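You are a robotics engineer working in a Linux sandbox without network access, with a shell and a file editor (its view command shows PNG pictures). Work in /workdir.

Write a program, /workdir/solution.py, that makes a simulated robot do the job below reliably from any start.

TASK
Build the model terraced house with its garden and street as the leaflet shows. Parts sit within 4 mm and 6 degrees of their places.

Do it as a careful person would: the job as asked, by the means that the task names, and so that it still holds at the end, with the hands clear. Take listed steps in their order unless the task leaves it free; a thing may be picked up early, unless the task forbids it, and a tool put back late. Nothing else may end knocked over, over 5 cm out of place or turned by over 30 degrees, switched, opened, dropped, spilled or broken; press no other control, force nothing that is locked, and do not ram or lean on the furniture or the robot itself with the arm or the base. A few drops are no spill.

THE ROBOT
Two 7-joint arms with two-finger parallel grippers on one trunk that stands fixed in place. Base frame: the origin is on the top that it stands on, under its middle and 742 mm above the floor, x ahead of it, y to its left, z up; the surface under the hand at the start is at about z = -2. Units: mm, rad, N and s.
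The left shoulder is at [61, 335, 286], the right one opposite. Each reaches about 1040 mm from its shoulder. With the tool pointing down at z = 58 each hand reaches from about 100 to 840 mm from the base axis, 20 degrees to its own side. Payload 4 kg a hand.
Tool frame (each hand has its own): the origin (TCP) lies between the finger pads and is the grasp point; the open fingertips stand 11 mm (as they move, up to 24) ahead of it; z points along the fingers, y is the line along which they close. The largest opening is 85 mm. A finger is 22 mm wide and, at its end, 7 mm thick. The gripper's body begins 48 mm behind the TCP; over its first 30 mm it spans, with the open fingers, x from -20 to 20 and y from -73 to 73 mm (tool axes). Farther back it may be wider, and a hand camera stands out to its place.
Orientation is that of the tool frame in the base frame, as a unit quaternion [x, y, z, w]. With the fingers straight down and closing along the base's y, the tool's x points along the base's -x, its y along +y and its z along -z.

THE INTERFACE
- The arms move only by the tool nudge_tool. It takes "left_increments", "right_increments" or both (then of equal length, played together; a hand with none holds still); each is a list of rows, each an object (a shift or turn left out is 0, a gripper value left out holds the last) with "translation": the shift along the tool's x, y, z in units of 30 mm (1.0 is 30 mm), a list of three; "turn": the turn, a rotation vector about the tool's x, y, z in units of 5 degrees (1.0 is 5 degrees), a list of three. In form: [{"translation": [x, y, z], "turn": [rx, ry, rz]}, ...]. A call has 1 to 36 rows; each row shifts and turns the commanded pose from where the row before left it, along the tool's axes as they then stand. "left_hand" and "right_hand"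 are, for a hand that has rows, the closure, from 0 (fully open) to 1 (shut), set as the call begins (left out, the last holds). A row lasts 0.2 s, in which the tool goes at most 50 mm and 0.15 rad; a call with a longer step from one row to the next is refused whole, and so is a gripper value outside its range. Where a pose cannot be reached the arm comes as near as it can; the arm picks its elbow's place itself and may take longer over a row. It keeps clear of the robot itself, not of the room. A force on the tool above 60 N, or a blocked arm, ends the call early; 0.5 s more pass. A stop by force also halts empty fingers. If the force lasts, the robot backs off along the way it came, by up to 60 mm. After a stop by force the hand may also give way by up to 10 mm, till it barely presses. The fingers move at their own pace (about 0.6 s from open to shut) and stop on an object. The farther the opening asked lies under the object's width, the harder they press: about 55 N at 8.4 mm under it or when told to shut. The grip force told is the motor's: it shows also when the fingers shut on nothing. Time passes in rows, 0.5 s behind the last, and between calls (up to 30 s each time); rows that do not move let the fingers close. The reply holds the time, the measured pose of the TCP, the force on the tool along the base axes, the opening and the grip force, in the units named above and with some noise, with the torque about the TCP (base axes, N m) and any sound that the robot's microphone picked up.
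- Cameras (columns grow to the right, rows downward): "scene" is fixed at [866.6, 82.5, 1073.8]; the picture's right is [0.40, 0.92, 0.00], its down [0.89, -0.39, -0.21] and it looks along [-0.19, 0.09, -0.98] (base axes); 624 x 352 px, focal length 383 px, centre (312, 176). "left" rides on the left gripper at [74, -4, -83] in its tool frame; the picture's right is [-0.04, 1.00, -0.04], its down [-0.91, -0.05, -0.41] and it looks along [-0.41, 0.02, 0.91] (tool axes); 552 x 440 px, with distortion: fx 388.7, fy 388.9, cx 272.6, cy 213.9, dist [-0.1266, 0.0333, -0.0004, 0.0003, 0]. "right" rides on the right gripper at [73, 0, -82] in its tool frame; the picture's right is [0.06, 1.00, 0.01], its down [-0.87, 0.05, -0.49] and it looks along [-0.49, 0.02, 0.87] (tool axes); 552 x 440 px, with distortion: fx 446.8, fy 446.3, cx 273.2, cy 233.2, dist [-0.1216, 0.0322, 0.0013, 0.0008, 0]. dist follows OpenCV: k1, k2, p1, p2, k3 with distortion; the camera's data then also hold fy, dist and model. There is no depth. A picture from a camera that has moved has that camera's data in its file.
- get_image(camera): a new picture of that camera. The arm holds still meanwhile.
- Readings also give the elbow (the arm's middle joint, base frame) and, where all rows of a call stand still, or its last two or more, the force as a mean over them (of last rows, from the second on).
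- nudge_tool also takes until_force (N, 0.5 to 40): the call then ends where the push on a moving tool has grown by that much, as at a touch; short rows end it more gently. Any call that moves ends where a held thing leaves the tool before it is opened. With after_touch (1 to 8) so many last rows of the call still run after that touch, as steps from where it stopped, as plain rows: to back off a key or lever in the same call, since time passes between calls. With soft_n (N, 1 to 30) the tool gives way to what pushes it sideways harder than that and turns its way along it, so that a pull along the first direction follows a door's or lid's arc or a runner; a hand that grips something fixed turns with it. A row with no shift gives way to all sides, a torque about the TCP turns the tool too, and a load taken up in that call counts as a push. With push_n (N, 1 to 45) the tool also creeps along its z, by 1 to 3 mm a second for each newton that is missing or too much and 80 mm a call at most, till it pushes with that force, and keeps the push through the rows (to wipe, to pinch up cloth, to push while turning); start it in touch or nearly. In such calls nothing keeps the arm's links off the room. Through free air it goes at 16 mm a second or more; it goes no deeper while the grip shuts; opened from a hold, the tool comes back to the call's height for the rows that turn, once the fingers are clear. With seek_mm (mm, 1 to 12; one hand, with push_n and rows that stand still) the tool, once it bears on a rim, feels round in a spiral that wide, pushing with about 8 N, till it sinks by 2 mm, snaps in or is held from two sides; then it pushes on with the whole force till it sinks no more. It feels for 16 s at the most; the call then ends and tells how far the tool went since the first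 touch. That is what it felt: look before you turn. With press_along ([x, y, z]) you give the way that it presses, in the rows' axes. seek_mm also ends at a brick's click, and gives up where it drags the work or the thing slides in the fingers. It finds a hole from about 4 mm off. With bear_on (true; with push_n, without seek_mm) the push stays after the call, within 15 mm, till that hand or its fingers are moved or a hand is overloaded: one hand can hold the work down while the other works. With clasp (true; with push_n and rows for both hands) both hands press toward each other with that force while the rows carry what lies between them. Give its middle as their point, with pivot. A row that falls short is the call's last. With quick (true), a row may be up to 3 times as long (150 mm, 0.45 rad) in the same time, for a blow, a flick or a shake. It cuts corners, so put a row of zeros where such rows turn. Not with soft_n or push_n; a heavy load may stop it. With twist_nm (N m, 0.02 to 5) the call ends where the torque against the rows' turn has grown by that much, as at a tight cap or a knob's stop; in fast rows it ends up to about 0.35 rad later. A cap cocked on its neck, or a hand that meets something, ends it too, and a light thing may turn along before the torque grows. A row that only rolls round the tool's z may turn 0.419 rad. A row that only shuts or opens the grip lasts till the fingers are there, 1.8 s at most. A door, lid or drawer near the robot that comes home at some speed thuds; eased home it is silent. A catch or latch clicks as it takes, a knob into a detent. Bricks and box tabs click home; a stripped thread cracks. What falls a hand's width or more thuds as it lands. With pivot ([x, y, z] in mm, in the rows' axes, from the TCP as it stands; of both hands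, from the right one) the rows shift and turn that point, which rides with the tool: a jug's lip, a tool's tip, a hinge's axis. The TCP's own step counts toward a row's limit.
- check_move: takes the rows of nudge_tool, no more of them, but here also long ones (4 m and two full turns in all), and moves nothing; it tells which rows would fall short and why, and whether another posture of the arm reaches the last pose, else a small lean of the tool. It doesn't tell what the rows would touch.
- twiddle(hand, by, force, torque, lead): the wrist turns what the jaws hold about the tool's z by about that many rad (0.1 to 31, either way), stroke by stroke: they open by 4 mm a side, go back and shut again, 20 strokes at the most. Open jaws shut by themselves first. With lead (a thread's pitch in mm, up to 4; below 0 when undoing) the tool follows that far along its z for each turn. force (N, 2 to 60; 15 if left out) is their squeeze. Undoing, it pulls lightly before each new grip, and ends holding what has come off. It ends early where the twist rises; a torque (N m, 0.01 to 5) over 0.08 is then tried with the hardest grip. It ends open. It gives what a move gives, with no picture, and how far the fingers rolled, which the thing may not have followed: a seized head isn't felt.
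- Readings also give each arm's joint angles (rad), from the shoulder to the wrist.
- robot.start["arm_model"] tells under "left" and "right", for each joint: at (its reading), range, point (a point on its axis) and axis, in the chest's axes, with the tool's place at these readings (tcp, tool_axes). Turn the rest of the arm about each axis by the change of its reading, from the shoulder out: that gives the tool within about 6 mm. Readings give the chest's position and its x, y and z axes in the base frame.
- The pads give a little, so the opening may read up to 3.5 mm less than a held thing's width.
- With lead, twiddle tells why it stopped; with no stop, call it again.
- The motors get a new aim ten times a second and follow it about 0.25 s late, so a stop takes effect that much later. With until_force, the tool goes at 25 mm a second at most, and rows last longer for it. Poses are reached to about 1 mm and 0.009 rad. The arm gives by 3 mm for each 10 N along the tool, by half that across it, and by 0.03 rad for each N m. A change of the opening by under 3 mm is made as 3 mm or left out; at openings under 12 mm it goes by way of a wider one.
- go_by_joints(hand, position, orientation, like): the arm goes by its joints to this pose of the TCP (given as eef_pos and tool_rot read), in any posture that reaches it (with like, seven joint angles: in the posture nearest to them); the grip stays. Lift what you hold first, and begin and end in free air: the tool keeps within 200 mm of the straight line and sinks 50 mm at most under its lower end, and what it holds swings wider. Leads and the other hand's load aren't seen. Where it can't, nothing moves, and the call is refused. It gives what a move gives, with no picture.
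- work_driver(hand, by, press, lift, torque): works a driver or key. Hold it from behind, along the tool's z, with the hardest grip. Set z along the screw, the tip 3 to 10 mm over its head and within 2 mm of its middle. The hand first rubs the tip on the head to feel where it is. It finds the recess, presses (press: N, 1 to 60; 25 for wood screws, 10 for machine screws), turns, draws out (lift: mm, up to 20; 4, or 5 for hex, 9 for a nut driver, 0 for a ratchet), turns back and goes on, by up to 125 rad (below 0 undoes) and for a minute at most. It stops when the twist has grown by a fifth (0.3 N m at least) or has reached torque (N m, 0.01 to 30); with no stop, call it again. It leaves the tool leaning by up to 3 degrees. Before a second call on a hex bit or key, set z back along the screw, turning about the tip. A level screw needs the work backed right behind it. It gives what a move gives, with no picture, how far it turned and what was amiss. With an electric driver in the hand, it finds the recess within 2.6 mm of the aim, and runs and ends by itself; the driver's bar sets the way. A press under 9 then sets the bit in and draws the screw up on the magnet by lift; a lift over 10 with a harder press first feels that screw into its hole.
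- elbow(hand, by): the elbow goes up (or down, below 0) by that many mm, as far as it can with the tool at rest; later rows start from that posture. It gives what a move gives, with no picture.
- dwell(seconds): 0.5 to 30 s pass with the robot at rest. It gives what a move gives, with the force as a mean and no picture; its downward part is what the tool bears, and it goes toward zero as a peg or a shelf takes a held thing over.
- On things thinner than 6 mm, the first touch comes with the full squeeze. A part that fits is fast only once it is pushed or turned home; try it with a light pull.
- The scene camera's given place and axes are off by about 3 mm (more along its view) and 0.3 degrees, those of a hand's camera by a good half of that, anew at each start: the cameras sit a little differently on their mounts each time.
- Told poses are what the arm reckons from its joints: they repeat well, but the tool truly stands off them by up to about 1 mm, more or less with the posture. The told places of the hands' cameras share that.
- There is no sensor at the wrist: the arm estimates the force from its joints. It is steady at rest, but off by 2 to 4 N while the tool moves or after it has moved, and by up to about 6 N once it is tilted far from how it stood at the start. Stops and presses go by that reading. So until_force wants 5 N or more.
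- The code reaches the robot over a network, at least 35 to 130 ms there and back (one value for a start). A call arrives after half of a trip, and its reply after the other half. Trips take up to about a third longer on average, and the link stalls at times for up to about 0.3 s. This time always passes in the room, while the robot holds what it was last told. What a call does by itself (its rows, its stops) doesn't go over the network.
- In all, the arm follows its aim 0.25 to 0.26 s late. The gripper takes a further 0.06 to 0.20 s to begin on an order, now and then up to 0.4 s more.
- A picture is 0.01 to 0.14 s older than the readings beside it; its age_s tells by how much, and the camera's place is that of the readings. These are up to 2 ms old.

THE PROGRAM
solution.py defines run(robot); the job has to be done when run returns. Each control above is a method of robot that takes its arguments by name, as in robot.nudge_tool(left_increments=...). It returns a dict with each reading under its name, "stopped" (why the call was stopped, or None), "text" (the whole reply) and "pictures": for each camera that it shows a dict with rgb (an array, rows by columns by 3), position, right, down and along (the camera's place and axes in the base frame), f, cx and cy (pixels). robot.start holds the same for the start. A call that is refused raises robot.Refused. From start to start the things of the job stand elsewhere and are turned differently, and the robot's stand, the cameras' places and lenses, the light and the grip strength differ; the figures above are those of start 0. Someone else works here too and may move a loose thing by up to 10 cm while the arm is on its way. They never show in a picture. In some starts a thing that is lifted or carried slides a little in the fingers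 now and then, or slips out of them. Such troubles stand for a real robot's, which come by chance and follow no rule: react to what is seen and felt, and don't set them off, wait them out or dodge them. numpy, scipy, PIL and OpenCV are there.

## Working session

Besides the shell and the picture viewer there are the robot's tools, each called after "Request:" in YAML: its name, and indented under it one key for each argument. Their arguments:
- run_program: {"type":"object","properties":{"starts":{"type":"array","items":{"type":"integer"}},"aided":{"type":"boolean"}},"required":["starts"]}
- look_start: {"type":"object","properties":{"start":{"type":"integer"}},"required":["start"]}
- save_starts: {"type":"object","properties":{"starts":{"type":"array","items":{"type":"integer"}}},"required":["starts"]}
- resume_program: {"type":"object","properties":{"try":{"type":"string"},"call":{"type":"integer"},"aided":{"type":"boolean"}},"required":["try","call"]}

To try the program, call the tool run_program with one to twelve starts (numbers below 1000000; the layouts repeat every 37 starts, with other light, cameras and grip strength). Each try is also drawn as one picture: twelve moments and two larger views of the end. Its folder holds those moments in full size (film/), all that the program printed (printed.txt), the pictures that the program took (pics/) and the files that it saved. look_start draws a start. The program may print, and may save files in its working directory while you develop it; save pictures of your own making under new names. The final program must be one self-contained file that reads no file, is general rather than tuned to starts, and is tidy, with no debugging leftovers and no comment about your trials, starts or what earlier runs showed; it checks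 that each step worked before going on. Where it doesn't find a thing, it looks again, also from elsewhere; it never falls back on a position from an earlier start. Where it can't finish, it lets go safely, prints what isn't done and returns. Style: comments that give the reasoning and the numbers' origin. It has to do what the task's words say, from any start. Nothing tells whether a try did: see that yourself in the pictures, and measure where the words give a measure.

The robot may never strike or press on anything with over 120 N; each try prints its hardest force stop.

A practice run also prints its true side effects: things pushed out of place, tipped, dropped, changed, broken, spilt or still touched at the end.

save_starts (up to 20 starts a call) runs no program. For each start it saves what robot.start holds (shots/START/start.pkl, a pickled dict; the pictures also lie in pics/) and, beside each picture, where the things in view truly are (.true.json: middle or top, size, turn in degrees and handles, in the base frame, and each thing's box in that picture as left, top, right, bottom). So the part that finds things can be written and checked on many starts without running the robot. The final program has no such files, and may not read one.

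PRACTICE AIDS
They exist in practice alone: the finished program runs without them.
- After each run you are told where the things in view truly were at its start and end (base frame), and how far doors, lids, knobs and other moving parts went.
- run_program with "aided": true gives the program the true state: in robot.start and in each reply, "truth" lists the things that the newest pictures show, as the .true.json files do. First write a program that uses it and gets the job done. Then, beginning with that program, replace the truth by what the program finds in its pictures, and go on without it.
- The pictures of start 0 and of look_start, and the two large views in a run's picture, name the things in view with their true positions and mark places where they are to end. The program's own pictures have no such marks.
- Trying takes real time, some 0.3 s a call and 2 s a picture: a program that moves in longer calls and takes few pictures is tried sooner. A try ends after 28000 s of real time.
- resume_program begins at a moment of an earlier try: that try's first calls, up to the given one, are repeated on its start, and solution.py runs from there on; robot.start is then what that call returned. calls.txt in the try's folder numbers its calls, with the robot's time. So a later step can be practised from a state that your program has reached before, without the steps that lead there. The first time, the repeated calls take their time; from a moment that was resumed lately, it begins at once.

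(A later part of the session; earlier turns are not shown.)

```bash
cd /workdir && ls && wc -l src/*.py && cat mk.sh && ls dev
```

```text
__pycache__
dev
lg.sh
mk.sh
pics
rs.sh
runs
shots
sm.py
solution.py
src
start0
tmp
    84 src/01_geom.py
   363 src/02_shapes.py
   210 src/03_vision.py
   175 src/04_search.py
   326 src/05_arms.py
   304 src/06_finder.py
   168 src/07_grips.py
   178 src/08_handling.py
   310 src/09_build.py
  2118 total
#!/bin/bash
# dev build: ./mk.sh [extra dev files]; final build: ./mk.sh final
cd /workdir
if [ "$1" = final ]; then cat src/*.py | grep -v -E '^\s*log\(|# DEV$' > solution.py; else cat src/*.py "$@" dev/trace.py > solution.py; fi
python3 -m py_compile solution.py && wc -l solution.py
b1.py
b2.py
b3.py
b4.py
b5.py
b6.py
base.py
c1.py
c2.py
c3.py
cam.py
dims.py
e1.py
e2.py
e3.py
e4.py
e5.py
e6.py
e7.py
e8.py
e9.py
ed.py
f1.py
f2.py
f3.py
k1.py
k2.py
k3.py
k4.py
k5.py
k6.py
lib.py
m1.py
m2.py
m3.py
m4.py
m5.py
me.py
me2.py
mont.py
p1.py
p2.py
p3.py
portrait.py
prof.py
pv.py
sn.py
t_ik.py
topple.py
trace.py
```

```bash
cd /workdir && wc -c src/*.py && cat src/01_geom.py src/02_shapes.py
```

```text
  2478 src/01_geom.py
 19555 src/02_shapes.py
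 11634 src/03_vision.py
  9968 src/04_search.py
 17947 src/05_arms.py
 17999 src/06_finder.py
  8978 src/07_grips.py
 11042 src/08_handling.py
 17879 src/09_build.py
117480 total
"""Builds the model terraced house, with its garden and street, in the leaflet's order."""
import contextlib
import itertools
from collections import Counter
from functools import cached_property, lru_cache
from typing import NamedTuple

import cv2
import numpy as np
from scipy.spatial import ConvexHull
from scipy.spatial.transform import Rotation

X, Y, Z = np.eye(3)
DEG = np.pi / 180


# ---------------------------------------------------------------------------------------------
# Poses: 4 x 4 matrices, in mm and rad
# ---------------------------------------------------------------------------------------------

def pose(position=(0, 0, 0), turn=(0, 0, 0)):
    """The pose with this position and this rotation vector."""
    matrix = np.eye(4)
    matrix[:3, :3] = cv2.Rodrigues(np.asarray(turn, float))[0]
    matrix[:3, 3] = position
    return matrix


def poses(positions, turns):
    """Many poses at once."""
    positions, turns = np.broadcast_arrays(positions, turns)
    matrices = np.tile(np.eye(4), (len(turns), 1, 1))
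    matrices[:, :3, :3], matrices[:, :3, 3] = Rotation.from_rotvec(np.array(turns, float)).as_matrix(), positions
    return matrices


def frame(position, x_axis, y_axis, z_axis):
    matrix = np.eye(4)
    matrix[:3] = np.column_stack([x_axis, y_axis, z_axis, position])
    return matrix


def inv(matrix):
    return np.linalg.inv(matrix)


def apply(matrix, points):
    return np.asarray(points) @ matrix[:3, :3].T + matrix[:3, 3]


def rotate(matrix, vectors):
    return np.asarray(vectors) @ matrix[:3, :3].T


def raised(matrix, height):
    return pose((0, 0, height)) @ matrix


def about(matrix, turn):
    """The pose turned where it stands, by a rotation vector in base axes."""
    return pose(matrix[:3, 3], turn) @ pose(-matrix[:3, 3]) @ matrix


def turn_between(start, end):
    """Rotation vector, in base axes, that takes one pose's axes to the other's."""
    return Rotation.from_matrix(end[:3, :3] @ start[:3, :3].T).as_rotvec()


def squared(matrix):
    """The pose with its axes made exactly square and of unit length."""
    return pose(matrix[:3, 3], Rotation.from_matrix(unit(matrix[:3, :3])).as_rotvec())


def near(first, second, mm, degrees):
    return length((first - second)[:3, 3]) < mm and length(turn_between(first, second)) < degrees * DEG


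def length(vectors):
    return np.linalg.norm(vectors, axis=-1)


def unit(vectors):
    return vectors / np.maximum(length(vectors), 1e-9)[..., None]


# ---------------------------------------------------------------------------------------------
# Shapes: every thing is a few convex solids, with printed lines and coloured patches
# ---------------------------------------------------------------------------------------------

# Colours as ranges of log(red / green), log(blue / green) and brightness. They are wide enough for
# the cameras' casts (about 0.1 either way) and for faces in shade (a third as bright as the top).
COLOURS = {
    "wood": ((0.02, 0.30), (-0.50, -0.14), (60, 255)),
    "cream": ((-0.08, 0.12), (-0.22, 0.05), (50, 255)),
    "white": ((-0.12, 0.12), (-0.12, 0.10), (140, 255)),
    "tiles": ((-0.08, 0.15), (-0.12, 0.12), (30, 255)),
    "slate": ((-0.12, 0.08), (-0.01, 0.20), (40, 160)),
    "glass": ((-0.40, 0.08), (-0.08, 0.30), (10, 200)),
    "black": ((-0.06, 0.20), (-0.15, 0.15), (0, 75)),
    "brick": ((0.28, 0.90), (-0.55, 0.05), (25, 170)),
    "bark": ((0.10, 0.60), (-0.40, 0.05), (0, 90)),
    "stock": ((0.06, 0.30), (-0.40, -0.10), (30, 150)),
    "clay": ((0.26, 0.75), (-0.85, -0.12), (45, 220)),
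    "red": ((0.70, 2.50), (-0.70, 0.60), (15, 160)),
    "leaf": ((-1.20, -0.25), (-1.40, -0.30), (20, 150)),
    "lawn": ((-0.35, -0.05), (-0.80, -0.10), (80, 230)),
    "paper": ((-0.12, 0.15), (-0.25, 0.10), (140, 255)),
    "print": ((-0.05, 0.90), (-0.55, 0.10), (20, 220)),
    "felt": ((-0.70, -0.08), (-0.25, 0.02), (20, 130)),
}


def box(xs, ys, zs):
    """Corners of a box; a single number stands for that much to either side of zero."""
    spans = [(-span, span) if np.isscalar(span) else span for span in (xs, ys, zs)]
    return np.array(list(itertools.product(*spans)), float)


def prism(outline, height):
    return np.array([(x, y, z) for x, y in outline for z in (0, height)], float)


def ring(radius, z, x=0.0, y=0.0, sides=20):
    angles = np.arange(sides + 1) * 2 * np.pi / sides
    return np.column_stack([x + radius * np.cos(angles), y + radius * np.sin(angles),
                            np.full(sides + 1, float(z))])


def turned(profile, x=0.0, y=0.0, sides=20):
    """Corners of a solid of revolution, from (radius, height) pairs."""
    return np.vstack([ring(radius, z, x, y, sides)[:-1] for radius, z in profile])


def peg(x, y, foot, top):
    return turned([(2.5, foot), (2.5, top - 2.5), (1.2, top)], x, y)


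class Solid:
    """The convex hull of some corners, as planes (outward normal, offset), edges and triangles."""

    def __init__(self, corners, colour):
        hull = ConvexHull(corners)
        self.colour, self.volume = colour, hull.volume
        self.corners = corners[hull.vertices]
        self.low, self.high = self.corners.min(0), self.corners.max(0)
        self.middle = (self.low + self.high) / 2
        self.radius = length(self.corners - self.middle).max()
        self.planes = np.unique(hull.equations.round(5) + 0.0, axis=0)
        self.triangles, self.normals = corners[hull.simplices], hull.equations[:, :3]
        self.edges = [(*corners[np.delete(hull.simplices[i], k)], self.normals[i], self.normals[j])
                      for i, row in enumerate(hull.neighbors) for k, j in enumerate(row)
                      if i < j and self.normals[i] @ self.normals[j] < 0.9999]

    def outside(self, points):
        """How far points lie outside (at least); negative inside."""
        return (points @ self.planes[:, :3].T + self.planes[:, 3]).max(-1)

    def crossing(self, origins, rays, swell=0.0):
        """Where the lines origin + t * ray enter and leave; they miss where enter > leave."""
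        height = origins @ self.planes[:, :3].T + self.planes[:, 3] - swell
        rate = rays @ self.planes[:, :3].T
        rate = np.where(np.abs(rate) < 1e-9, 1e-9, rate)
        t = -height / rate
        return np.where(rate < 0, t, -np.inf).max(-1), np.where(rate > 0, t, np.inf).min(-1)


class Shape:
    """A thing's model, with sample points on its edges and faces to compare with pictures.

    solids:  (corners, colour); one without a colour takes up room but is not looked for
    lines:   (points, outward normal) of printed lines and the rims of holes
    patches: (corners of a box, colour) for the surface inside that box
    """

    def __init__(self, solids, lines=(), patches=(), scale=1.0, pitch=1.5):
        self.solids = [Solid(corners * scale, colour) for corners, colour in solids]
        self.corners = np.vstack([solid.corners for solid in self.solids])
        self.low, self.high = self.corners.min(0), self.corners.max(0)
        self.middle = (self.low + self.high) / 2
        self.radius = length(self.corners - self.middle).max()
        drawn = [solid for solid in self.solids if solid.colour]
        edges = [edge for solid in drawn for edge in solid.edges]
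        for points, normal in lines:
            points = np.asarray(points, float) * scale
            edges += [(a, b, normal, normal) for a, b in zip(points, points[1:])]
        points, steps, sides = self._along(edges, pitch)
        # Shuffled, so that the first few samples stand for all.
        bare = np.random.default_rng(0).permutation(np.flatnonzero(self.outside(points) > -0.1))
        self.points, self.steps, self.sides = points[bare], steps[bare], sides[bare]
        # Facets that meet at under 29 degrees stand for a smooth surface: only its outline shows.
        bend = (self.sides[:, 0] * self.sides[:, 1]).sum(1)
        self.sharp = (bend < np.cos(29 * DEG)) | (bend > 0.9999)
        self.cage = np.vstack([self.corners, self._along(
            [edge for solid in self.solids for edge in solid.edges], max(pitch, 3))[0]])
        self._paint(drawn, [(corners * scale, colour) for corners, colour in patches])

    @staticmethod
    def _along(edges, pitch):
        """Points along edges, the stretch of edge each stands for, and the two faces' normals."""
        edges = np.array(edges, float)
        counts = np.maximum(1, np.round(length(edges[:, 1] - edges[:, 0]) / pitch)).astype(int)
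        which = np.repeat(np.arange(len(edges)), counts)
        steps = ((edges[:, 1] - edges[:, 0]) / counts[:, None])[which]
        index = np.concatenate([np.arange(count) + 0.5 for count in counts])
        return edges[which, 0] + steps * index[:, None], steps, edges[which, 2:]

    def _paint(self, solids, patches, count=900):
        """Scatters spots over the outer surface and notes each one's normal and colour."""
        triangles = np.vstack([solid.triangles for solid in solids])
        normals = np.vstack([solid.normals for solid in solids])
        number = list(COLOURS).index
        colours = np.array([number(solid.colour) for solid in solids for _ in solid.triangles])
        areas = length(np.cross(triangles[:, 1] - triangles[:, 0], triangles[:, 2] - triangles[:, 0]))
        longest = length(triangles - np.roll(triangles, 1, axis=1)).max(1)
        areas *= np.clip(12 * longest / areas, 1, 3)     # narrow faces tell most about the place
        random = np.random.default_rng(0)
        which = random.choice(len(areas), count, p=areas / areas.sum())
        spots = (triangles[which] * random.dirichlet(np.ones(3), count)[:, :, None]).sum(1)
        normals, colours = normals[which], colours[which]
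        for corners, colour in patches:
            colours[((spots > corners.min(0) - 0.01) & (spots < corners.max(0) + 0.01)).all(1)] = number(colour)
        bare = self.outside(spots + 0.5 * normals) > 0.2
        self.spots, self.spot_normals, self.spot_colours = spots[bare], normals[bare], colours[bare]

    def outside(self, points):
        return np.min([solid.outside(points) for solid in self.solids], axis=0)

    def clearance(self, points, enough):
        """How near the nearest point comes; distances over `enough` are not worked out."""
        points = points[((points > self.low - enough) & (points < self.high + enough)).all(1)]
        for solid in self.solids if len(points) else ():
            margin = max(enough, 0)
            near = points[((points > solid.low - margin) & (points < solid.high + margin)).all(1)]
            if len(near):
                enough = min(enough, solid.outside(near).min())
        return enough

    def blocks(self, eye, points, swell, spare):
        """Which sight lines from eye to points enter the shape over `spare` mm before they end. Their first
        30 mm do not count: that is the camera's own housing."""
        reach, rays = length(points - eye), unit(points - eye)
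        blocked = np.zeros(len(points), bool)
        for solid in self.solids:
            along = np.clip(rays @ (solid.middle - eye), 0, reach)
            near = np.flatnonzero(~blocked & (length(eye + rays * along[:, None] - solid.middle)
                                              < solid.radius + 3))
            if len(near):
                enter, leave = solid.crossing(eye, rays[near], swell)
                blocked[near] = (30 < enter) & (enter < leave) & (enter < reach[near] - spare)
        return blocked


class Thing:
    """A shape at a pose in the base frame."""

    def __init__(self, name, shape, where):
        self.name, self.shape, self.pose = name, shape, where
        self.merit, self.refined = 0.0, False            # how well it matched the pictures

    @property
    def middle(self):
        return apply(self.pose, self.shape.middle)

    @property
    def corners(self):
        return apply(self.pose, self.shape.corners)

    def at(self, where):
        return Thing(self.name, self.shape, where)

    def overlaps(self, other):
        """Whether a good share of this thing's core lies in the other, or right against it."""
        core = apply(inv(other.pose) @ self.pose, 0.6 * self.shape.spots[:60] + 0.4 * self.shape.middle)
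        return (length(self.middle - other.middle) < self.shape.radius + other.shape.radius
                and (other.shape.outside(core) < 3).mean() > 0.15)

    def gap(self, others, enough):
        """The narrowest gap to other things, `enough` at the most; negative where they overlap."""
        middle, corners, inward = self.middle, self.corners, inv(self.pose)
        for other in others:
            if length(other.middle - middle) < self.shape.radius + other.shape.radius + enough:
                enough = other.shape.clearance(apply(inv(other.pose), corners), enough)
                enough = self.shape.clearance(apply(inward @ other.pose, other.shape.cage), enough)
        return enough


# --- The hand, in its tool frame (from the robot's description and its outline in pictures) ---

WIDEST = 85.2
PAD_LENGTH, PAD_HALF_WIDTH = 37.5, 11.0
CAMERA = (77.0, 0.0, -83.0)                             # give or take 7 mm


def fingertip(width):
    """How far the tips stand ahead of the TCP: they swing on 57.5 mm links, from 11 to 24 mm."""
    return np.sqrt(57.5 ** 2 - (width / 2 - 5.7) ** 2) - 33


@lru_cache(maxsize=None)
def hand_shape(width):
    tip, gap = fingertip(width), width / 2
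    linkage = [(14, gap + 1, tip - 39), (14, gap + 14, tip - 38), (14, gap + 29, tip - 45),
               (19.5, gap + 1, tip - 50), (19.5, gap + 14, tip - 50), (14, gap + 33, tip - 52),
               (14, 63 + 0.1 * width, -62 - 0.28 * width), (14, 58 + 0.1 * width, -72 - 0.28 * width),
               (19.5, 7, -85)]
    finger = [(box(PAD_HALF_WIDTH, (gap, gap + 7), (tip - PAD_LENGTH, tip)), "black"),
              (box(8, (gap + 7, gap + 13.5), (tip - 39, tip - 6)), None),
              (np.array([(side * x, y, z) for x, y, z in linkage for side in (-1, 1)]), None)]
    camera = [(x, y, z) for x, z in ((60, -88), (80, -77), (98, -107), (76, -120), (36, -126), (36, -112))
              for y in (-22, 22)]
    body = [np.vstack([box(19, 22, (-47, -47)), box(24, 42, (-82, -100))]),
            turned([(30, -90), (38, -104), (38, -150), (46, -155), (50, -350)], sides=10),
            np.array(camera, float), box((-56, -28), 22, (-126, -78)), box((0, 82), 46, (-195, -145))]
    return Shape([(corners * (1, side, 1), colour) for corners, colour in finger for side in (-1, 1)]
                 + [(corners, None) for corners in body])


def pads_shape(width):
    """The two pads as they look, which is a little smaller than they are to the touch."""
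    pad = box(10.5, (width / 2, width / 2 + 7.1), (-36.6, -0.9)) + fingertip(width) * Z
    rest = [box(8, (width / 2 + 7.1, width / 2 + 13.5), (-50, -7)), box(7, (width / 2 + 1, width / 2 + 13.5), (-50, -36.6))]
    return Shape([(corners * (1, side, 1), colour) for side in (-1, 1) for corners, colour in
                  [(pad, "tiles")] + [(block + fingertip(width) * Z, None) for block in rest]], pitch=0.7)


# --- The kit, as measured in close pictures, for a plot 240 mm wide; it comes in several sizes. ---
# A part's origin is the middle of its underside. The plot's is the middle of its top, with x to
# the right and y to the back as seen from the street.

HOUSE_Y, HALF_FRONT, HALF_SIDE = 40.0, 70.0, 50.0       # the walls' middle lines
POST_TOP, WALL_HEIGHT = 131.0, 65.0
BAY, PATH = (27.0, -25.5), (-34.0, -36.0)
RAILINGS = ((-84.0, -64.0), (20.0, -64.0))
TREE, PILLAR_BOX, LAMP = (102.0, -45.0), (-85.0, -95.0), (62.0, -94.0)
CHIMNEY_X, CHIMNEY_Z, CHIMNEY_PEG = -68.0, 53.0, 88.0   # on the roof
PLUG = 7.0                                              # under the roof; it goes between the walls
SHORT_PEG, LONG_PEG = 12.0, 56.0
MAT_HEIGHT = 7.5


def holes(places, height):
    return [(ring(3, z, x, y), normal) for x, y in places for z, normal in ((height, Z), (0, -Z))]


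def rectangle(xs, ys, z):
    return [(xs[i], ys[j], z) for i, j in ((0, 0), (1, 0), (1, 1), (0, 1), (0, 0))]


def plot_model():
    # A post is four bars that leave two grooves, 5.6 mm wide for walls of 4 mm.
    bars = [box((-8.8, 8.8), (2.8, 8.8), (0, POST_TOP)), box((2.8, 8.8), (-8.8, 2.8), (0, POST_TOP)),
            box(2.8, 2.8, (0, POST_TOP)), box((-8.8, -2.8), (-8.8, -2.8), (0, POST_TOP))]
    posts = [((bar + (HALF_FRONT, HALF_SIDE, 0)) * (i, j, 1) + (0, HOUSE_Y, 0), "cream")
             for bar in bars for i in (-1, 1) for j in (-1, 1)]
    short = [(PATH[0], PATH[1] + side) for side in (-12, 12)] + [TREE, PILLAR_BOX, LAMP]
    short += [(x + side, y) for x, y in RAILINGS for side in (-27, 27)]
    pegs = [(peg(x, y, 0, SHORT_PEG), "wood") for x, y in short]
    pegs += [(peg(BAY[0] + side, BAY[1], 0, LONG_PEG), "wood") for side in (-11, 11)]
    return dict(solids=[(box(120, 110, (-11.5, 0)), "lawn")] + posts + pegs,
                lines=[(rectangle((-70, 70), (-10, 90), 0), Z), ([(-120, -66, 0), (120, -66, 0)], Z)],
                patches=[(box(120, 110, (-11.5, -0.1)), "wood"), (box(120, (-110, -66), 0), "white"),
                         (box(70, (-10, 90), 0), "wood")], pitch=2.0)


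def wall_model(width, face, back=None, panes=()):
    half = width / 2
    patches = [(box(half, (-2, -2), (0, WALL_HEIGHT)), face), (box(half, (2, 2), (0, WALL_HEIGHT)), back or face)]
    patches += [(box(xs, (-2, -2 if back else 2), zs), "glass") for xs, zs in panes]
    return dict(solids=[(box(half, 2, (0, WALL_HEIGHT)), "wood")], patches=patches, pitch=2.0)


def roof_model():
    gable = [(x, y, z) for x in (-84, 84) for y, z in ((-67, PLUG), (67, PLUG), (-67, 11), (67, 11), (0, 51.2))]
    return dict(solids=[(np.array(gable, float), "slate"), (box((-45, 80.5), 3, (47, 62.5)), "clay"),
                        (box((CHIMNEY_X - 12, CHIMNEY_X + 12), 21, (36, CHIMNEY_Z)), "tiles"),
                        (box(66, 40, (0, PLUG)), None), (box(60, 46, (0, PLUG)), None)]
                + [(peg(CHIMNEY_X, side, CHIMNEY_Z, CHIMNEY_PEG), "wood") for side in (-11, 11)],
                patches=[(box((side, side), 67, (0, 52)), "brick") for side in (-84, 84)]
                + [(box(84, 67, (0, 11)), "brick")], pitch=2.0)


def mat_model(fittings):
    """The mat that the kit is laid out on; its fittings are eight pairs of bars and three pegs."""
    bars = [(box((x - 30, x + 30), (y + side * 2.8, y + side * 8.8), (0, 17)), "wood")
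            for x in (-372, -224) for y in (126, 54, -18, -90) for side in (-1, 1)]
    pegs = [(peg(394, y, 0, SHORT_PEG), "wood") for y in (125, 65, 5)]
    return dict(solids=[(box(440.5, 163, (-MAT_HEIGHT, 0)), "wood")] + (bars + pegs if fittings else []),
                lines=[(rectangle((-436, 436), (-158.5, 158.5), 0), Z)],
                patches=[(box(436, 158.5, 0), "felt")], pitch=4.0)


def leaflet_model():
    """An A3 board on a stand, leaning back at 60 degrees; the origin is its lower edge's middle."""
    board = apply(pose(turn=60 * DEG * X), box(210, (0, 297), (-2, 0)))
    return dict(solids=[(board, "paper"), (np.vstack([board + 4 * Y, box(210, (150, 200), 0)]), None)], pitch=6.0)


def bay_outline(half, front_half, front):
    return [(side * x, y) for x, y in ((half, 12), (half, 0), (front_half, front)) for side in (-1, 1)]


MODELS = {
    "leaflet": leaflet_model(),
    "bare mat": mat_model(False),
    "mat": mat_model(True),
    "plot": plot_model(),
    "roof": roof_model(),
    "long wall": wall_model(132.8, "print"),
    "door wall": wall_model(132.8, "cream", "wood", [((-45, -23), (8, 58)), ((6, 48), (4, 50))]),
    "yard wall": wall_model(132.8, "stock", panes=[((-17, 17), (12, 56))]),
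    "window wall": wall_model(132.8, "brick", panes=[((-43, -17), (10, 55)), ((17, 43), (10, 55))]),
    "plain wall": wall_model(92.8, "brick"),
    "bay window": dict(solids=[(prism(bay_outline(24, 15, -12), 46), "cream")],
                       lines=holes([(-11, 0), (11, 0)], 46),
                       patches=[(box(xs, (-12, -2), (15, 38)), "glass") for xs in ((-22, -17), 10, (17, 22))]),
    "bay roof": dict(solids=[(prism(bay_outline(26, 17, -14), 11), "slate")],
                     lines=holes([(-11, 0), (11, 0)], 11)),
    "path": dict(solids=[(box(13, 21, (0, 10)), "cream")], lines=holes([(0, -12), (0, 12)], 10),
                 patches=[(box(13, 21, (10, 10)), "tiles")]),
    "stack": dict(solids=[(box(11, 20, (0, 24)), "brick")], lines=holes([(0, -11), (0, 11)], 24)),
    "railing": dict(solids=[(box(34, 6, (0, 12.7)), "brick"), (box(22.5, 1.2, (12.7, 29)), "black"),
                            (box(22.5, 1.2, (29, 32)), None)], lines=holes([(-27, 0), (27, 0)], 12.7)),
    # The pieces of a turned part reach into one another where no seam shows.
    "pot": dict(solids=[(turned([(7.6, 0), (7.6, 2), (5.8, 6)]), "clay"), (turned([(6.8, 2), (5.9, 17)]), "clay"),
                        (turned([(7.2, 16), (7.2, 19)]), "clay")], lines=holes([(0, 0)], 19)),
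    "pillar box": dict(solids=[(turned([(9, 0), (9, 33.5)]), "red"),
                               (turned([(10.2, 32.5), (10.2, 34.3), (4.3, 38.4), (1, 39.3)]), "red")]),
    "tree": dict(solids=[(turned([(7.2, 0), (7.2, 13)]), "bark"), (turned([(5.6, 12), (5, 23)]), "bark"),
                         (turned([(4, 20), (9, 24), (12.6, 29), (14.7, 40), (12.7, 54), (7.8, 65), (1.5, 70)]), "leaf")]),
    "lamp": dict(solids=[(turned([(7.3, 0), (7.3, 13), (2.3, 21)]), "black"), (turned([(2.9, 19), (2.4, 61)]), "black"),
                         (turned([(4.8, 60), (7.5, 73.5)]), "wood"), (turned([(8.3, 73), (0.7, 81)]), "black")]),
}


ROUND = ("pot", "pillar box", "tree", "lamp")
ONE_WAY = ("plot", "mat", "leaflet", "roof", "door wall", "bay window", "bay roof")


def period(name):
    """The turn about its own z after which a thing is the same again."""
    return 0.0 if name in ROUND else 2 * np.pi if name in ONE_WAY else np.pi


@lru_cache(maxsize=None)
def model(name, scale):
    return Shape(scale=scale, **MODELS[name])
```

```bash
cd /workdir && cat src/06_finder.py
```

```text
# ---------------------------------------------------------------------------------------------
# Finding the things
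# ---------------------------------------------------------------------------------------------

class Unfinished(Exception):
    """Something stands in the way of the job that the program cannot put right."""


# How many of each part the kit holds, and how well such a part usually matches its model. Large
# things are looked for first, so that none is taken for a smaller one.
KIT = {"roof": (1, 0.55), "long wall": (4, 0.65), "plain wall": (4, 0.6), "bay window": (1, 0.75),
       "bay roof": (1, 0.65), "railing": (2, 0.55), "pillar box": (1, 0.6), "stack": (1, 0.7), "path": (1, 0.6),
       "tree": (1, 0.5), "lamp": (1, 0.38), "pot": (2, 0.6)}
LONG_WALLS = ("door wall", "yard wall", "window wall", "window wall")
FOUND, SURE = 0.62, 0.85                                 # of the usual match; chance gives up to half
BOARD_FOUND = 0.35                                       # plot and mat match by 0.45 or more, by chance up to 0.27


def usual_match(name):
    return KIT.get(name, KIT["long wall"])[1]


def fallen_attitudes(name):
    """How a part may have fallen. A wall may come to lean at any angle on whatever is beside it."""
    if name.endswith("wall"):
        return [pose(turn=side * angle * DEG * X) for angle in (90, 78, 65, 50, 35, 18)
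                for side in ((1, -1) if name in ONE_WAY else (1,))]
    return [toppled(model(name, 1.0), down) for down in ((X,) if name in ROUND else (X, -X, Y, -Y))]


class Table(Rig):
    """The arms and what is known of the things on the table."""

    def __init__(self, robot):
        super().__init__(robot)
        self.scale = 0.96                                # the middle of the kit's sizes, till measured
        self.plot = self.mat = self.leaflet = None
        self.missing = []                                # kinds of parts that are not found at present
        self.built = {}                                  # the parts that are in their places, and those places

    def find_large(self, name, views, middle, half_sides, step, others=()):
        """Roughly finds the plot, the mat or the leaflet."""
        shape = model(name, 1.0 if name == "leaflet" else self.scale)
        trials = sweep(shape, views, lattice(*half_sides, step) + middle, spun(shape, np.eye(4), period(name), 1.4 * step),
                       SOFT if step < 10 and len(views) == 1 else BROAD, wanted=8, middle_shows=name == "leaflet")
        found = [Thing(name, shape, where) for where in trials]
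        for thing in found:
            play = Play([], thing.pose, (6, 6, 3), (0, 0, 1.5), 0.02 * (name != "leaflet"))
            thing.merit = search(thing, views, others, play, CLOSING_IN)
        return max(found, key=lambda thing: thing.merit)

    def lay_out(self, views):
        self.plot = self.find_large("plot", views, 550 * X, (280, 450), 8)
        beside = self.plot.pose[:3, 3] * (1, 1, 0) - MAT_HEIGHT * Z
        self.mat = self.find_large("bare mat", views, beside, (160, 300), 12, [self.plot])
        self.leaflet = self.find_large("leaflet", views[:1], beside - 300 * X, (220, 450), 12, [self.plot])
        self.things = [self.plot, self.mat, self.leaflet]
        for arm in self.arms:    # the table ends about 100 mm past the mat, and furniture stands close beside it
            arm.aside = max(arm.aside, np.sign(arm.shoulder[1]) * self.mat.middle[1] + self.mat.shape.high[0] + 100)

    def measure_kit(self, views):
        """Fits the plot, the mat and the leaflet to the hands' views. The plot gives the kit's size."""
        plot, mat, leaflet = self.plot, self.mat, self.leaflet
        rounds = (BROAD, BROAD, SOFT, SOFT, SHARP, SHARP)
        for spread in (1.0, 0.3):
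            search(plot, views, [], Play([], plot.pose, 7 * spread, (0, 0, spread), 0.015 * spread), rounds, 250)
        # The pads have fixed where each camera sits; it may yet be turned a little about them.
        mounts = [Play([view for view in views if view.arm is arm], inv(arm.mount), 0, (0.02, 0.02, 0.15), own=True)
                  for arm in self.arms]
        fit([plot], views, [Play([plot], plot.pose, 3, (0, 0, 1), 0.02)]
            + mounts + [Play([view], view.pose, 0.2, 0.02) for view in views], reaches=(3, 2, 2, 1.5))
        for arm, mount in zip(self.arms, mounts):
            arm.mount = arm.mount @ mount.change
        self.scale = round(self.scale * length(plot.pose[:3, 0]), 4)
        for thing in (plot, mat):
            thing.shape, thing.pose = model(thing.name, self.scale), squared(thing.pose)
        mat.pose[2, 3] = plot.corners[:, 2].min()
        leaflet.pose[2, 3] = mat.corners[:, 2].min()
        for spread in (1.0, 0.3):
            search(mat, views, [plot], Play([], mat.pose, (8 * spread, 8 * spread, 0), (0, 0, spread)), rounds)
            search(leaflet, views, [plot], Play([], leaflet.pose, (15 * spread, 40 * spread, 0), (0, 0, 4 * spread)),
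                   rounds, 300)
        mat.name, mat.shape = "mat", model("mat", self.scale)
        mat.pose = max(mat.pose, mat.pose @ pose(turn=np.pi * Z), key=lambda way: likelihood(mat.at(way), views, [plot]))
        search(mat, views, [plot], Play([], mat.pose, (1.5, 1.5, 0), (0, 0, 0.2)))
        self.things.append(Thing("table", Shape([(box(900, 900, (-30, 0)), "wood")], pitch=100), leaflet.pose.copy()))

    @staticmethod
    def past_rim(points, board):
        """How far points lie outside the mat or the plot, seen from above; negative on it."""
        return (np.abs(apply(inv(board.pose), points)) - board.shape.high)[..., :2].max(-1)

    def on_ground(self, points):
        """The points on the plot, the mat or the table that lie under these."""
        points = np.array(points, float)
        points[..., 2] = np.select([self.past_rim(points, board) < 0 for board in (self.plot, self.mat)],
                                   [self.plot.pose[2, 3], self.mat.pose[2, 3]], self.leaflet.pose[2, 3])
        return points

    def may_tilt(self, thing):
        """Whether a part has fallen, or hangs so far over the mat's rim that it tips."""
        return (thing.pose[2, 2] < np.cos(3 * DEG)
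                or self.past_rim(thing.corners, self.mat).min() < 1 and self.past_rim(thing.middle, self.mat) > -2)

    def resting_play(self, thing, mm):
        """The play of a part on the ground."""
        tilts, turn = self.may_tilt(thing), mm / thing.shape.radius / DEG
        return Play([thing], pose(thing.middle), (mm, mm, mm if tilts else 0.4), (turn * tilts, turn * tilts, turn))

    def set_on_ground(self, thing):
        """Puts right what the pictures leave open: a part neither floats nor sinks in."""
        points = apply(thing.pose, thing.shape.cage)
        off_rims = np.min([np.abs(self.past_rim(points, board)) for board in (self.plot, self.mat)], axis=0) > 2
        sunk = (self.on_ground(points) - points)[off_rims, 2]
        if len(sunk) and (sunk.max() > -4 or not self.may_tilt(thing)):
            thing.pose = raised(thing.pose, sunk.max())
        if thing.name in ROUND and thing.pose[2, 2] < 0.9:       # lying, it is to be pinched along its level y
            thing.pose = pointing(thing.pose[:3, 3], thing.pose[:3, 2], Z)

    def candidates(self, name, views, places, attitudes, wanted):
        """Likely poses for a part, best first, that none of the other things has taken."""
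        shape, others, found = model(name, self.scale), self.obstacles(), []
        for other in others:
            local = apply(inv(other.pose), places + 5 * Z)
            inside = ((local > other.shape.low) & (local < other.shape.high)).all(1)
            inside[inside] = other.shape.outside(local[inside]) < -1
            places = places[~inside]
        for attitude in attitudes:
            span = period(name) if attitude[2, 2] > 0.999 else 2 * np.pi
            found += [Thing(name, shape, where) for where in
                      sweep(shape, views, places, spun(shape, attitude, span, 5), wanted=wanted)]
        for thing in found:
            thing.merit = search(thing, self.showing(thing, views), others, self.resting_play(thing, 2), (SOFT,) * 3, 60)
        return sorted(found, key=lambda thing: -thing.merit)

    @staticmethod
    def showing(thing, views, count=5):
        """The nearest views that have a thing in them."""
        views = [view for view in views if view.covers(np.vstack([thing.corners, thing.middle])).any()]
        return sorted(views, key=lambda view: length(view.eye - thing.middle))[:count]

    def judge(self, thing, views, *but):
        """Notes and returns how well a thing matches the views, given what else stands around."""
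        match = Match(thing, self.showing(thing, views), self.obstacles(thing, *but))
        thing.merit = (match(thing.pose[None], SHARP)[0] + match(thing.pose[None], SOFT)[0]) / 2 / usual_match(thing.name)
        return thing.merit

    def refine(self, thing, views):
        others, views = self.obstacles(thing), self.showing(thing, views)
        # A long part matches fairly well all along its length, so that way is searched most widely.
        sliding = (thing.shape.high - thing.shape.low) * 0.1 * (np.abs(thing.pose[2, :3]) < 0.3)
        search(thing, views, others, Play([], thing.pose, sliding, 0), (SOFT, SOFT, SHARP), 60)
        search(thing, views, others, self.resting_play(thing, 1.5))
        fit([thing], views, [self.resting_play(thing, 1.5)], others, (3, 2, 2))
        return self.judge(thing, views)

    def free(self, thing, *but):
        return not any(thing.overlaps(other) for other in self.obstacles(*but) if other.name not in ("mat", "table"))

    def best_of(self, found, views):
        """The candidate that matches best once refined. Only those that stand a chance are refined."""
        found = [thing for thing in found if self.free(thing)]
        best = None
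        for thing in sorted(found, key=lambda thing: -thing.merit):
            if best and thing.merit < best.merit - 0.08:
                break
            (self.judge if thing.refined else self.refine)(thing, views)
            thing.refined = True
            if self.free(thing) and not (best and best.merit > thing.merit):
                best = thing
        return best

    def find_parts(self, views, places, fallen):
        """Looks at these places for the parts that are missing: standing or, if allowed, lying or leaning."""
        places = self.on_ground(places)
        for name in [name for name in KIT if name in self.missing]:
            count = self.missing.count(name)
            found, lying = self.candidates(name, views, places, [np.eye(4)], 4 + 7 * count), None
            for _ in range(count):
                best = self.best_of(found + (lying or []), views)
                if fallen and lying is None and not (best and best.merit > SURE):
                    lying = self.candidates(name, views, places, fallen_attitudes(name), 2 + 3 * count)
                    best = self.best_of(found + lying, views)
                log("  find", name, best and (best.middle, best.pose[2, :3], round(best.merit, 2)))
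                if best and best.merit > FOUND:
                    self.set_on_ground(best)
                    self.things.append(best)
                    self.missing.remove(name)

    def tell_walls_apart(self, views):
        """Names the long walls, and finds the door wall's front, by where their panes are."""
        walls = [thing for thing in self.things if thing.name == "long wall"]

        def evidence(wall, name, turn):
            # Against any wall and in any light, a pane's log(blue / red) is higher by 0.3 or more.
            # This is how much of that ratio's variance such panes would explain.
            named, total = Thing(name, model(name, self.scale), wall.pose @ pose(turn=turn * Z)), 0.0
            shape, spots = named.shape, apply(named.pose, named.shape.spots)
            for view in views:
                area = (rotate(named.pose, shape.spot_normals * Y) * unit(view.eye - spots)).sum(1)
                shown = (area > 0.05) & view.shows(named, spots, self.obstacles(wall))
                if shown.sum() > 20:
                    u, v = view.project(spots[shown])[0].round().astype(int).T
                    blue = np.log(view.rgb[v, u] + 10.0) @ (-1, 0, 1)
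                    panes = 0.3 * (shape.spot_colours[shown] == list(COLOURS).index("glass"))
                    total += area[shown].sum() * (blue.var() - (blue - panes).var())
            return total, turn

        readings = [{name: max(evidence(wall, name, turn) for turn in (0, np.pi)) for name in set(LONG_WALLS)}
                    for wall in walls]
        log("walls", [np.array([r[n][0] for n in LONG_WALLS[:3]]) for r in readings])
        unnamed = Counter(LONG_WALLS) - Counter(thing.name for thing in self.things)
        names = max(itertools.permutations(unnamed.elements()),
                    key=lambda names: sum(reading[name][0] for reading, name in zip(readings, names)))
        for wall, reading, name in zip(walls, readings, names):
            wall.name, wall.shape = name, model(name, self.scale)
            wall.pose = wall.pose @ pose(turn=reading[name][1] * Z)

    def look_over(self, wider):
        """Views of the whole mat in three staggered rows, so that no line of sight repeats."""
        views = []
        for arm in (self.right, self.left):
            ways = np.sign(apply(inv(self.mat.pose), arm.shoulder + 2 * Y * arm.shoulder))    # to this arm's corner
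            for x, y in ((430, 160), (260, 170), (90, 150), (130, 0), (300, 20), (450, 10),
                         (410, -130), (240, -120), (70, -135)):
                views.append(self.look_down(arm, apply(self.mat.pose, ways * (x, y, 0) * (1 + wider)), 335 * (1 + wider)))
            self.park(arm)
        return [view for view in views if view]

    def survey(self):
        """Finds the plot, the mat, the leaflet and every part."""
        for arm in (self.right, self.left):
            self.straighten(arm)
            self.set_width(arm, 50)
            arm.trim_camera(self.picture(arm))
            self.set_width(arm, WIDEST)
        views = []
        for wider in (0, 0.1, 0.2):
            self.lay_out([self.picture(), *views])
            views = self.look_over(wider)
            self.measure_kit(views)
            self.missing = [name for name, (count, _) in KIT.items() for _ in range(count)]
            log("survey", self.scale, [(t.name, t.pose[:3, 3], round(likelihood(t, views, self.things[:3]), 2)) for t in self.things[:3]])
            if min(likelihood(board, views, [self.plot]) for board in (self.plot, self.mat)) > BOARD_FOUND - wider / 2:
                self.find_parts(views, self.all_over(100 + 400 * wider), wider > 0)
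            if not self.missing:
                break
        if not self.loose():
            raise Unfinished("the kit is not to be found")
        self.tell_walls_apart(views)

    def all_over(self, margin):
        return apply(self.mat.pose, lattice(*(self.mat.shape.high[:2] + margin), 4))

    def loose(self):
        return [thing for thing in self.obstacles(*self.built) if thing.name in (*KIT, *LONG_WALLS)]

    def share_shown(self, thing, view):
        return len(view.outline(thing, self.obstacles())[0]) / max(len(view.outline(thing, None)[0]), 1)

    def review(self, arm, part, lost=False):
        """Looks at a part and its neighbours afresh, and finds again those that have moved, or the part
        itself if it is lost. Says whether all was as thought."""
        view, gone = self.look_down(arm, self.on_ground(part.middle), 290), [part] * lost
        for thing in self.loose() if view else ():
            whole = self.share_shown(thing, view)
            if thing not in gone and whole > (0.4 if thing is part else 0.85):
                trial = thing.at(thing.pose)
                search(trial, [view], self.obstacles(thing), Play([], trial.pose, (1, 1, 0.3), 0), (SOFT, SHARP), 30)
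                if self.judge(trial, [view], thing) < FOUND * min(thing.merit, 1) * (1 if thing is part else 0.75):
                    gone.append(thing)
                if thing is part or trial.merit < 0.7: log("  review", thing.name, round(whole, 2), round(trial.merit, 2), (trial.pose - thing.pose)[:3, 3], view.n)  # DEV
        if gone:
            self.find_again(gone)
        return not gone

    def find_again(self, gone):
        """Looks for things round about where they last were, then farther afield."""
        for thing in gone:
            self.things.remove(thing)
            self.missing.append(thing.name if thing.name in KIT else "long wall")
        known, spots = list(self.things), self.on_ground([thing.middle for thing in gone])
        centre = (spots.min(0) + spots.max(0)) / 2
        for radius in length(spots - centre).max() + np.array([125, 200]):
            if self.missing:
                views, places = self.look_round(centre, radius), lattice(radius, radius, 4)
                self.find_parts(views, centre + places[length(places) < radius], True)
                self.tell_walls_apart(views)
        if self.missing:
            self.find_anywhere()
        # Some parts, lying down, look much the same either way round; but the foot has stayed near where it stood.
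        feet = np.array([thing.pose[:2, 3] for thing in gone])
        for part in self.loose():
            if part not in known and part.name.endswith(("wall", "pot", "stack", "bay window")):
                upended = part.pose @ pose(2 * part.shape.middle, np.pi * Y)
                part.pose = min(part.pose, upended, key=lambda way: length(feet - way[:2, 3]).min() + 2 * way[2, 3])

    def find_anywhere(self):
        """Looks all over the mat, and around it, for the parts that are missing."""
        views = self.look_over(0.1)
        self.find_parts(views, self.all_over(160), True)
        self.tell_walls_apart(views)
```

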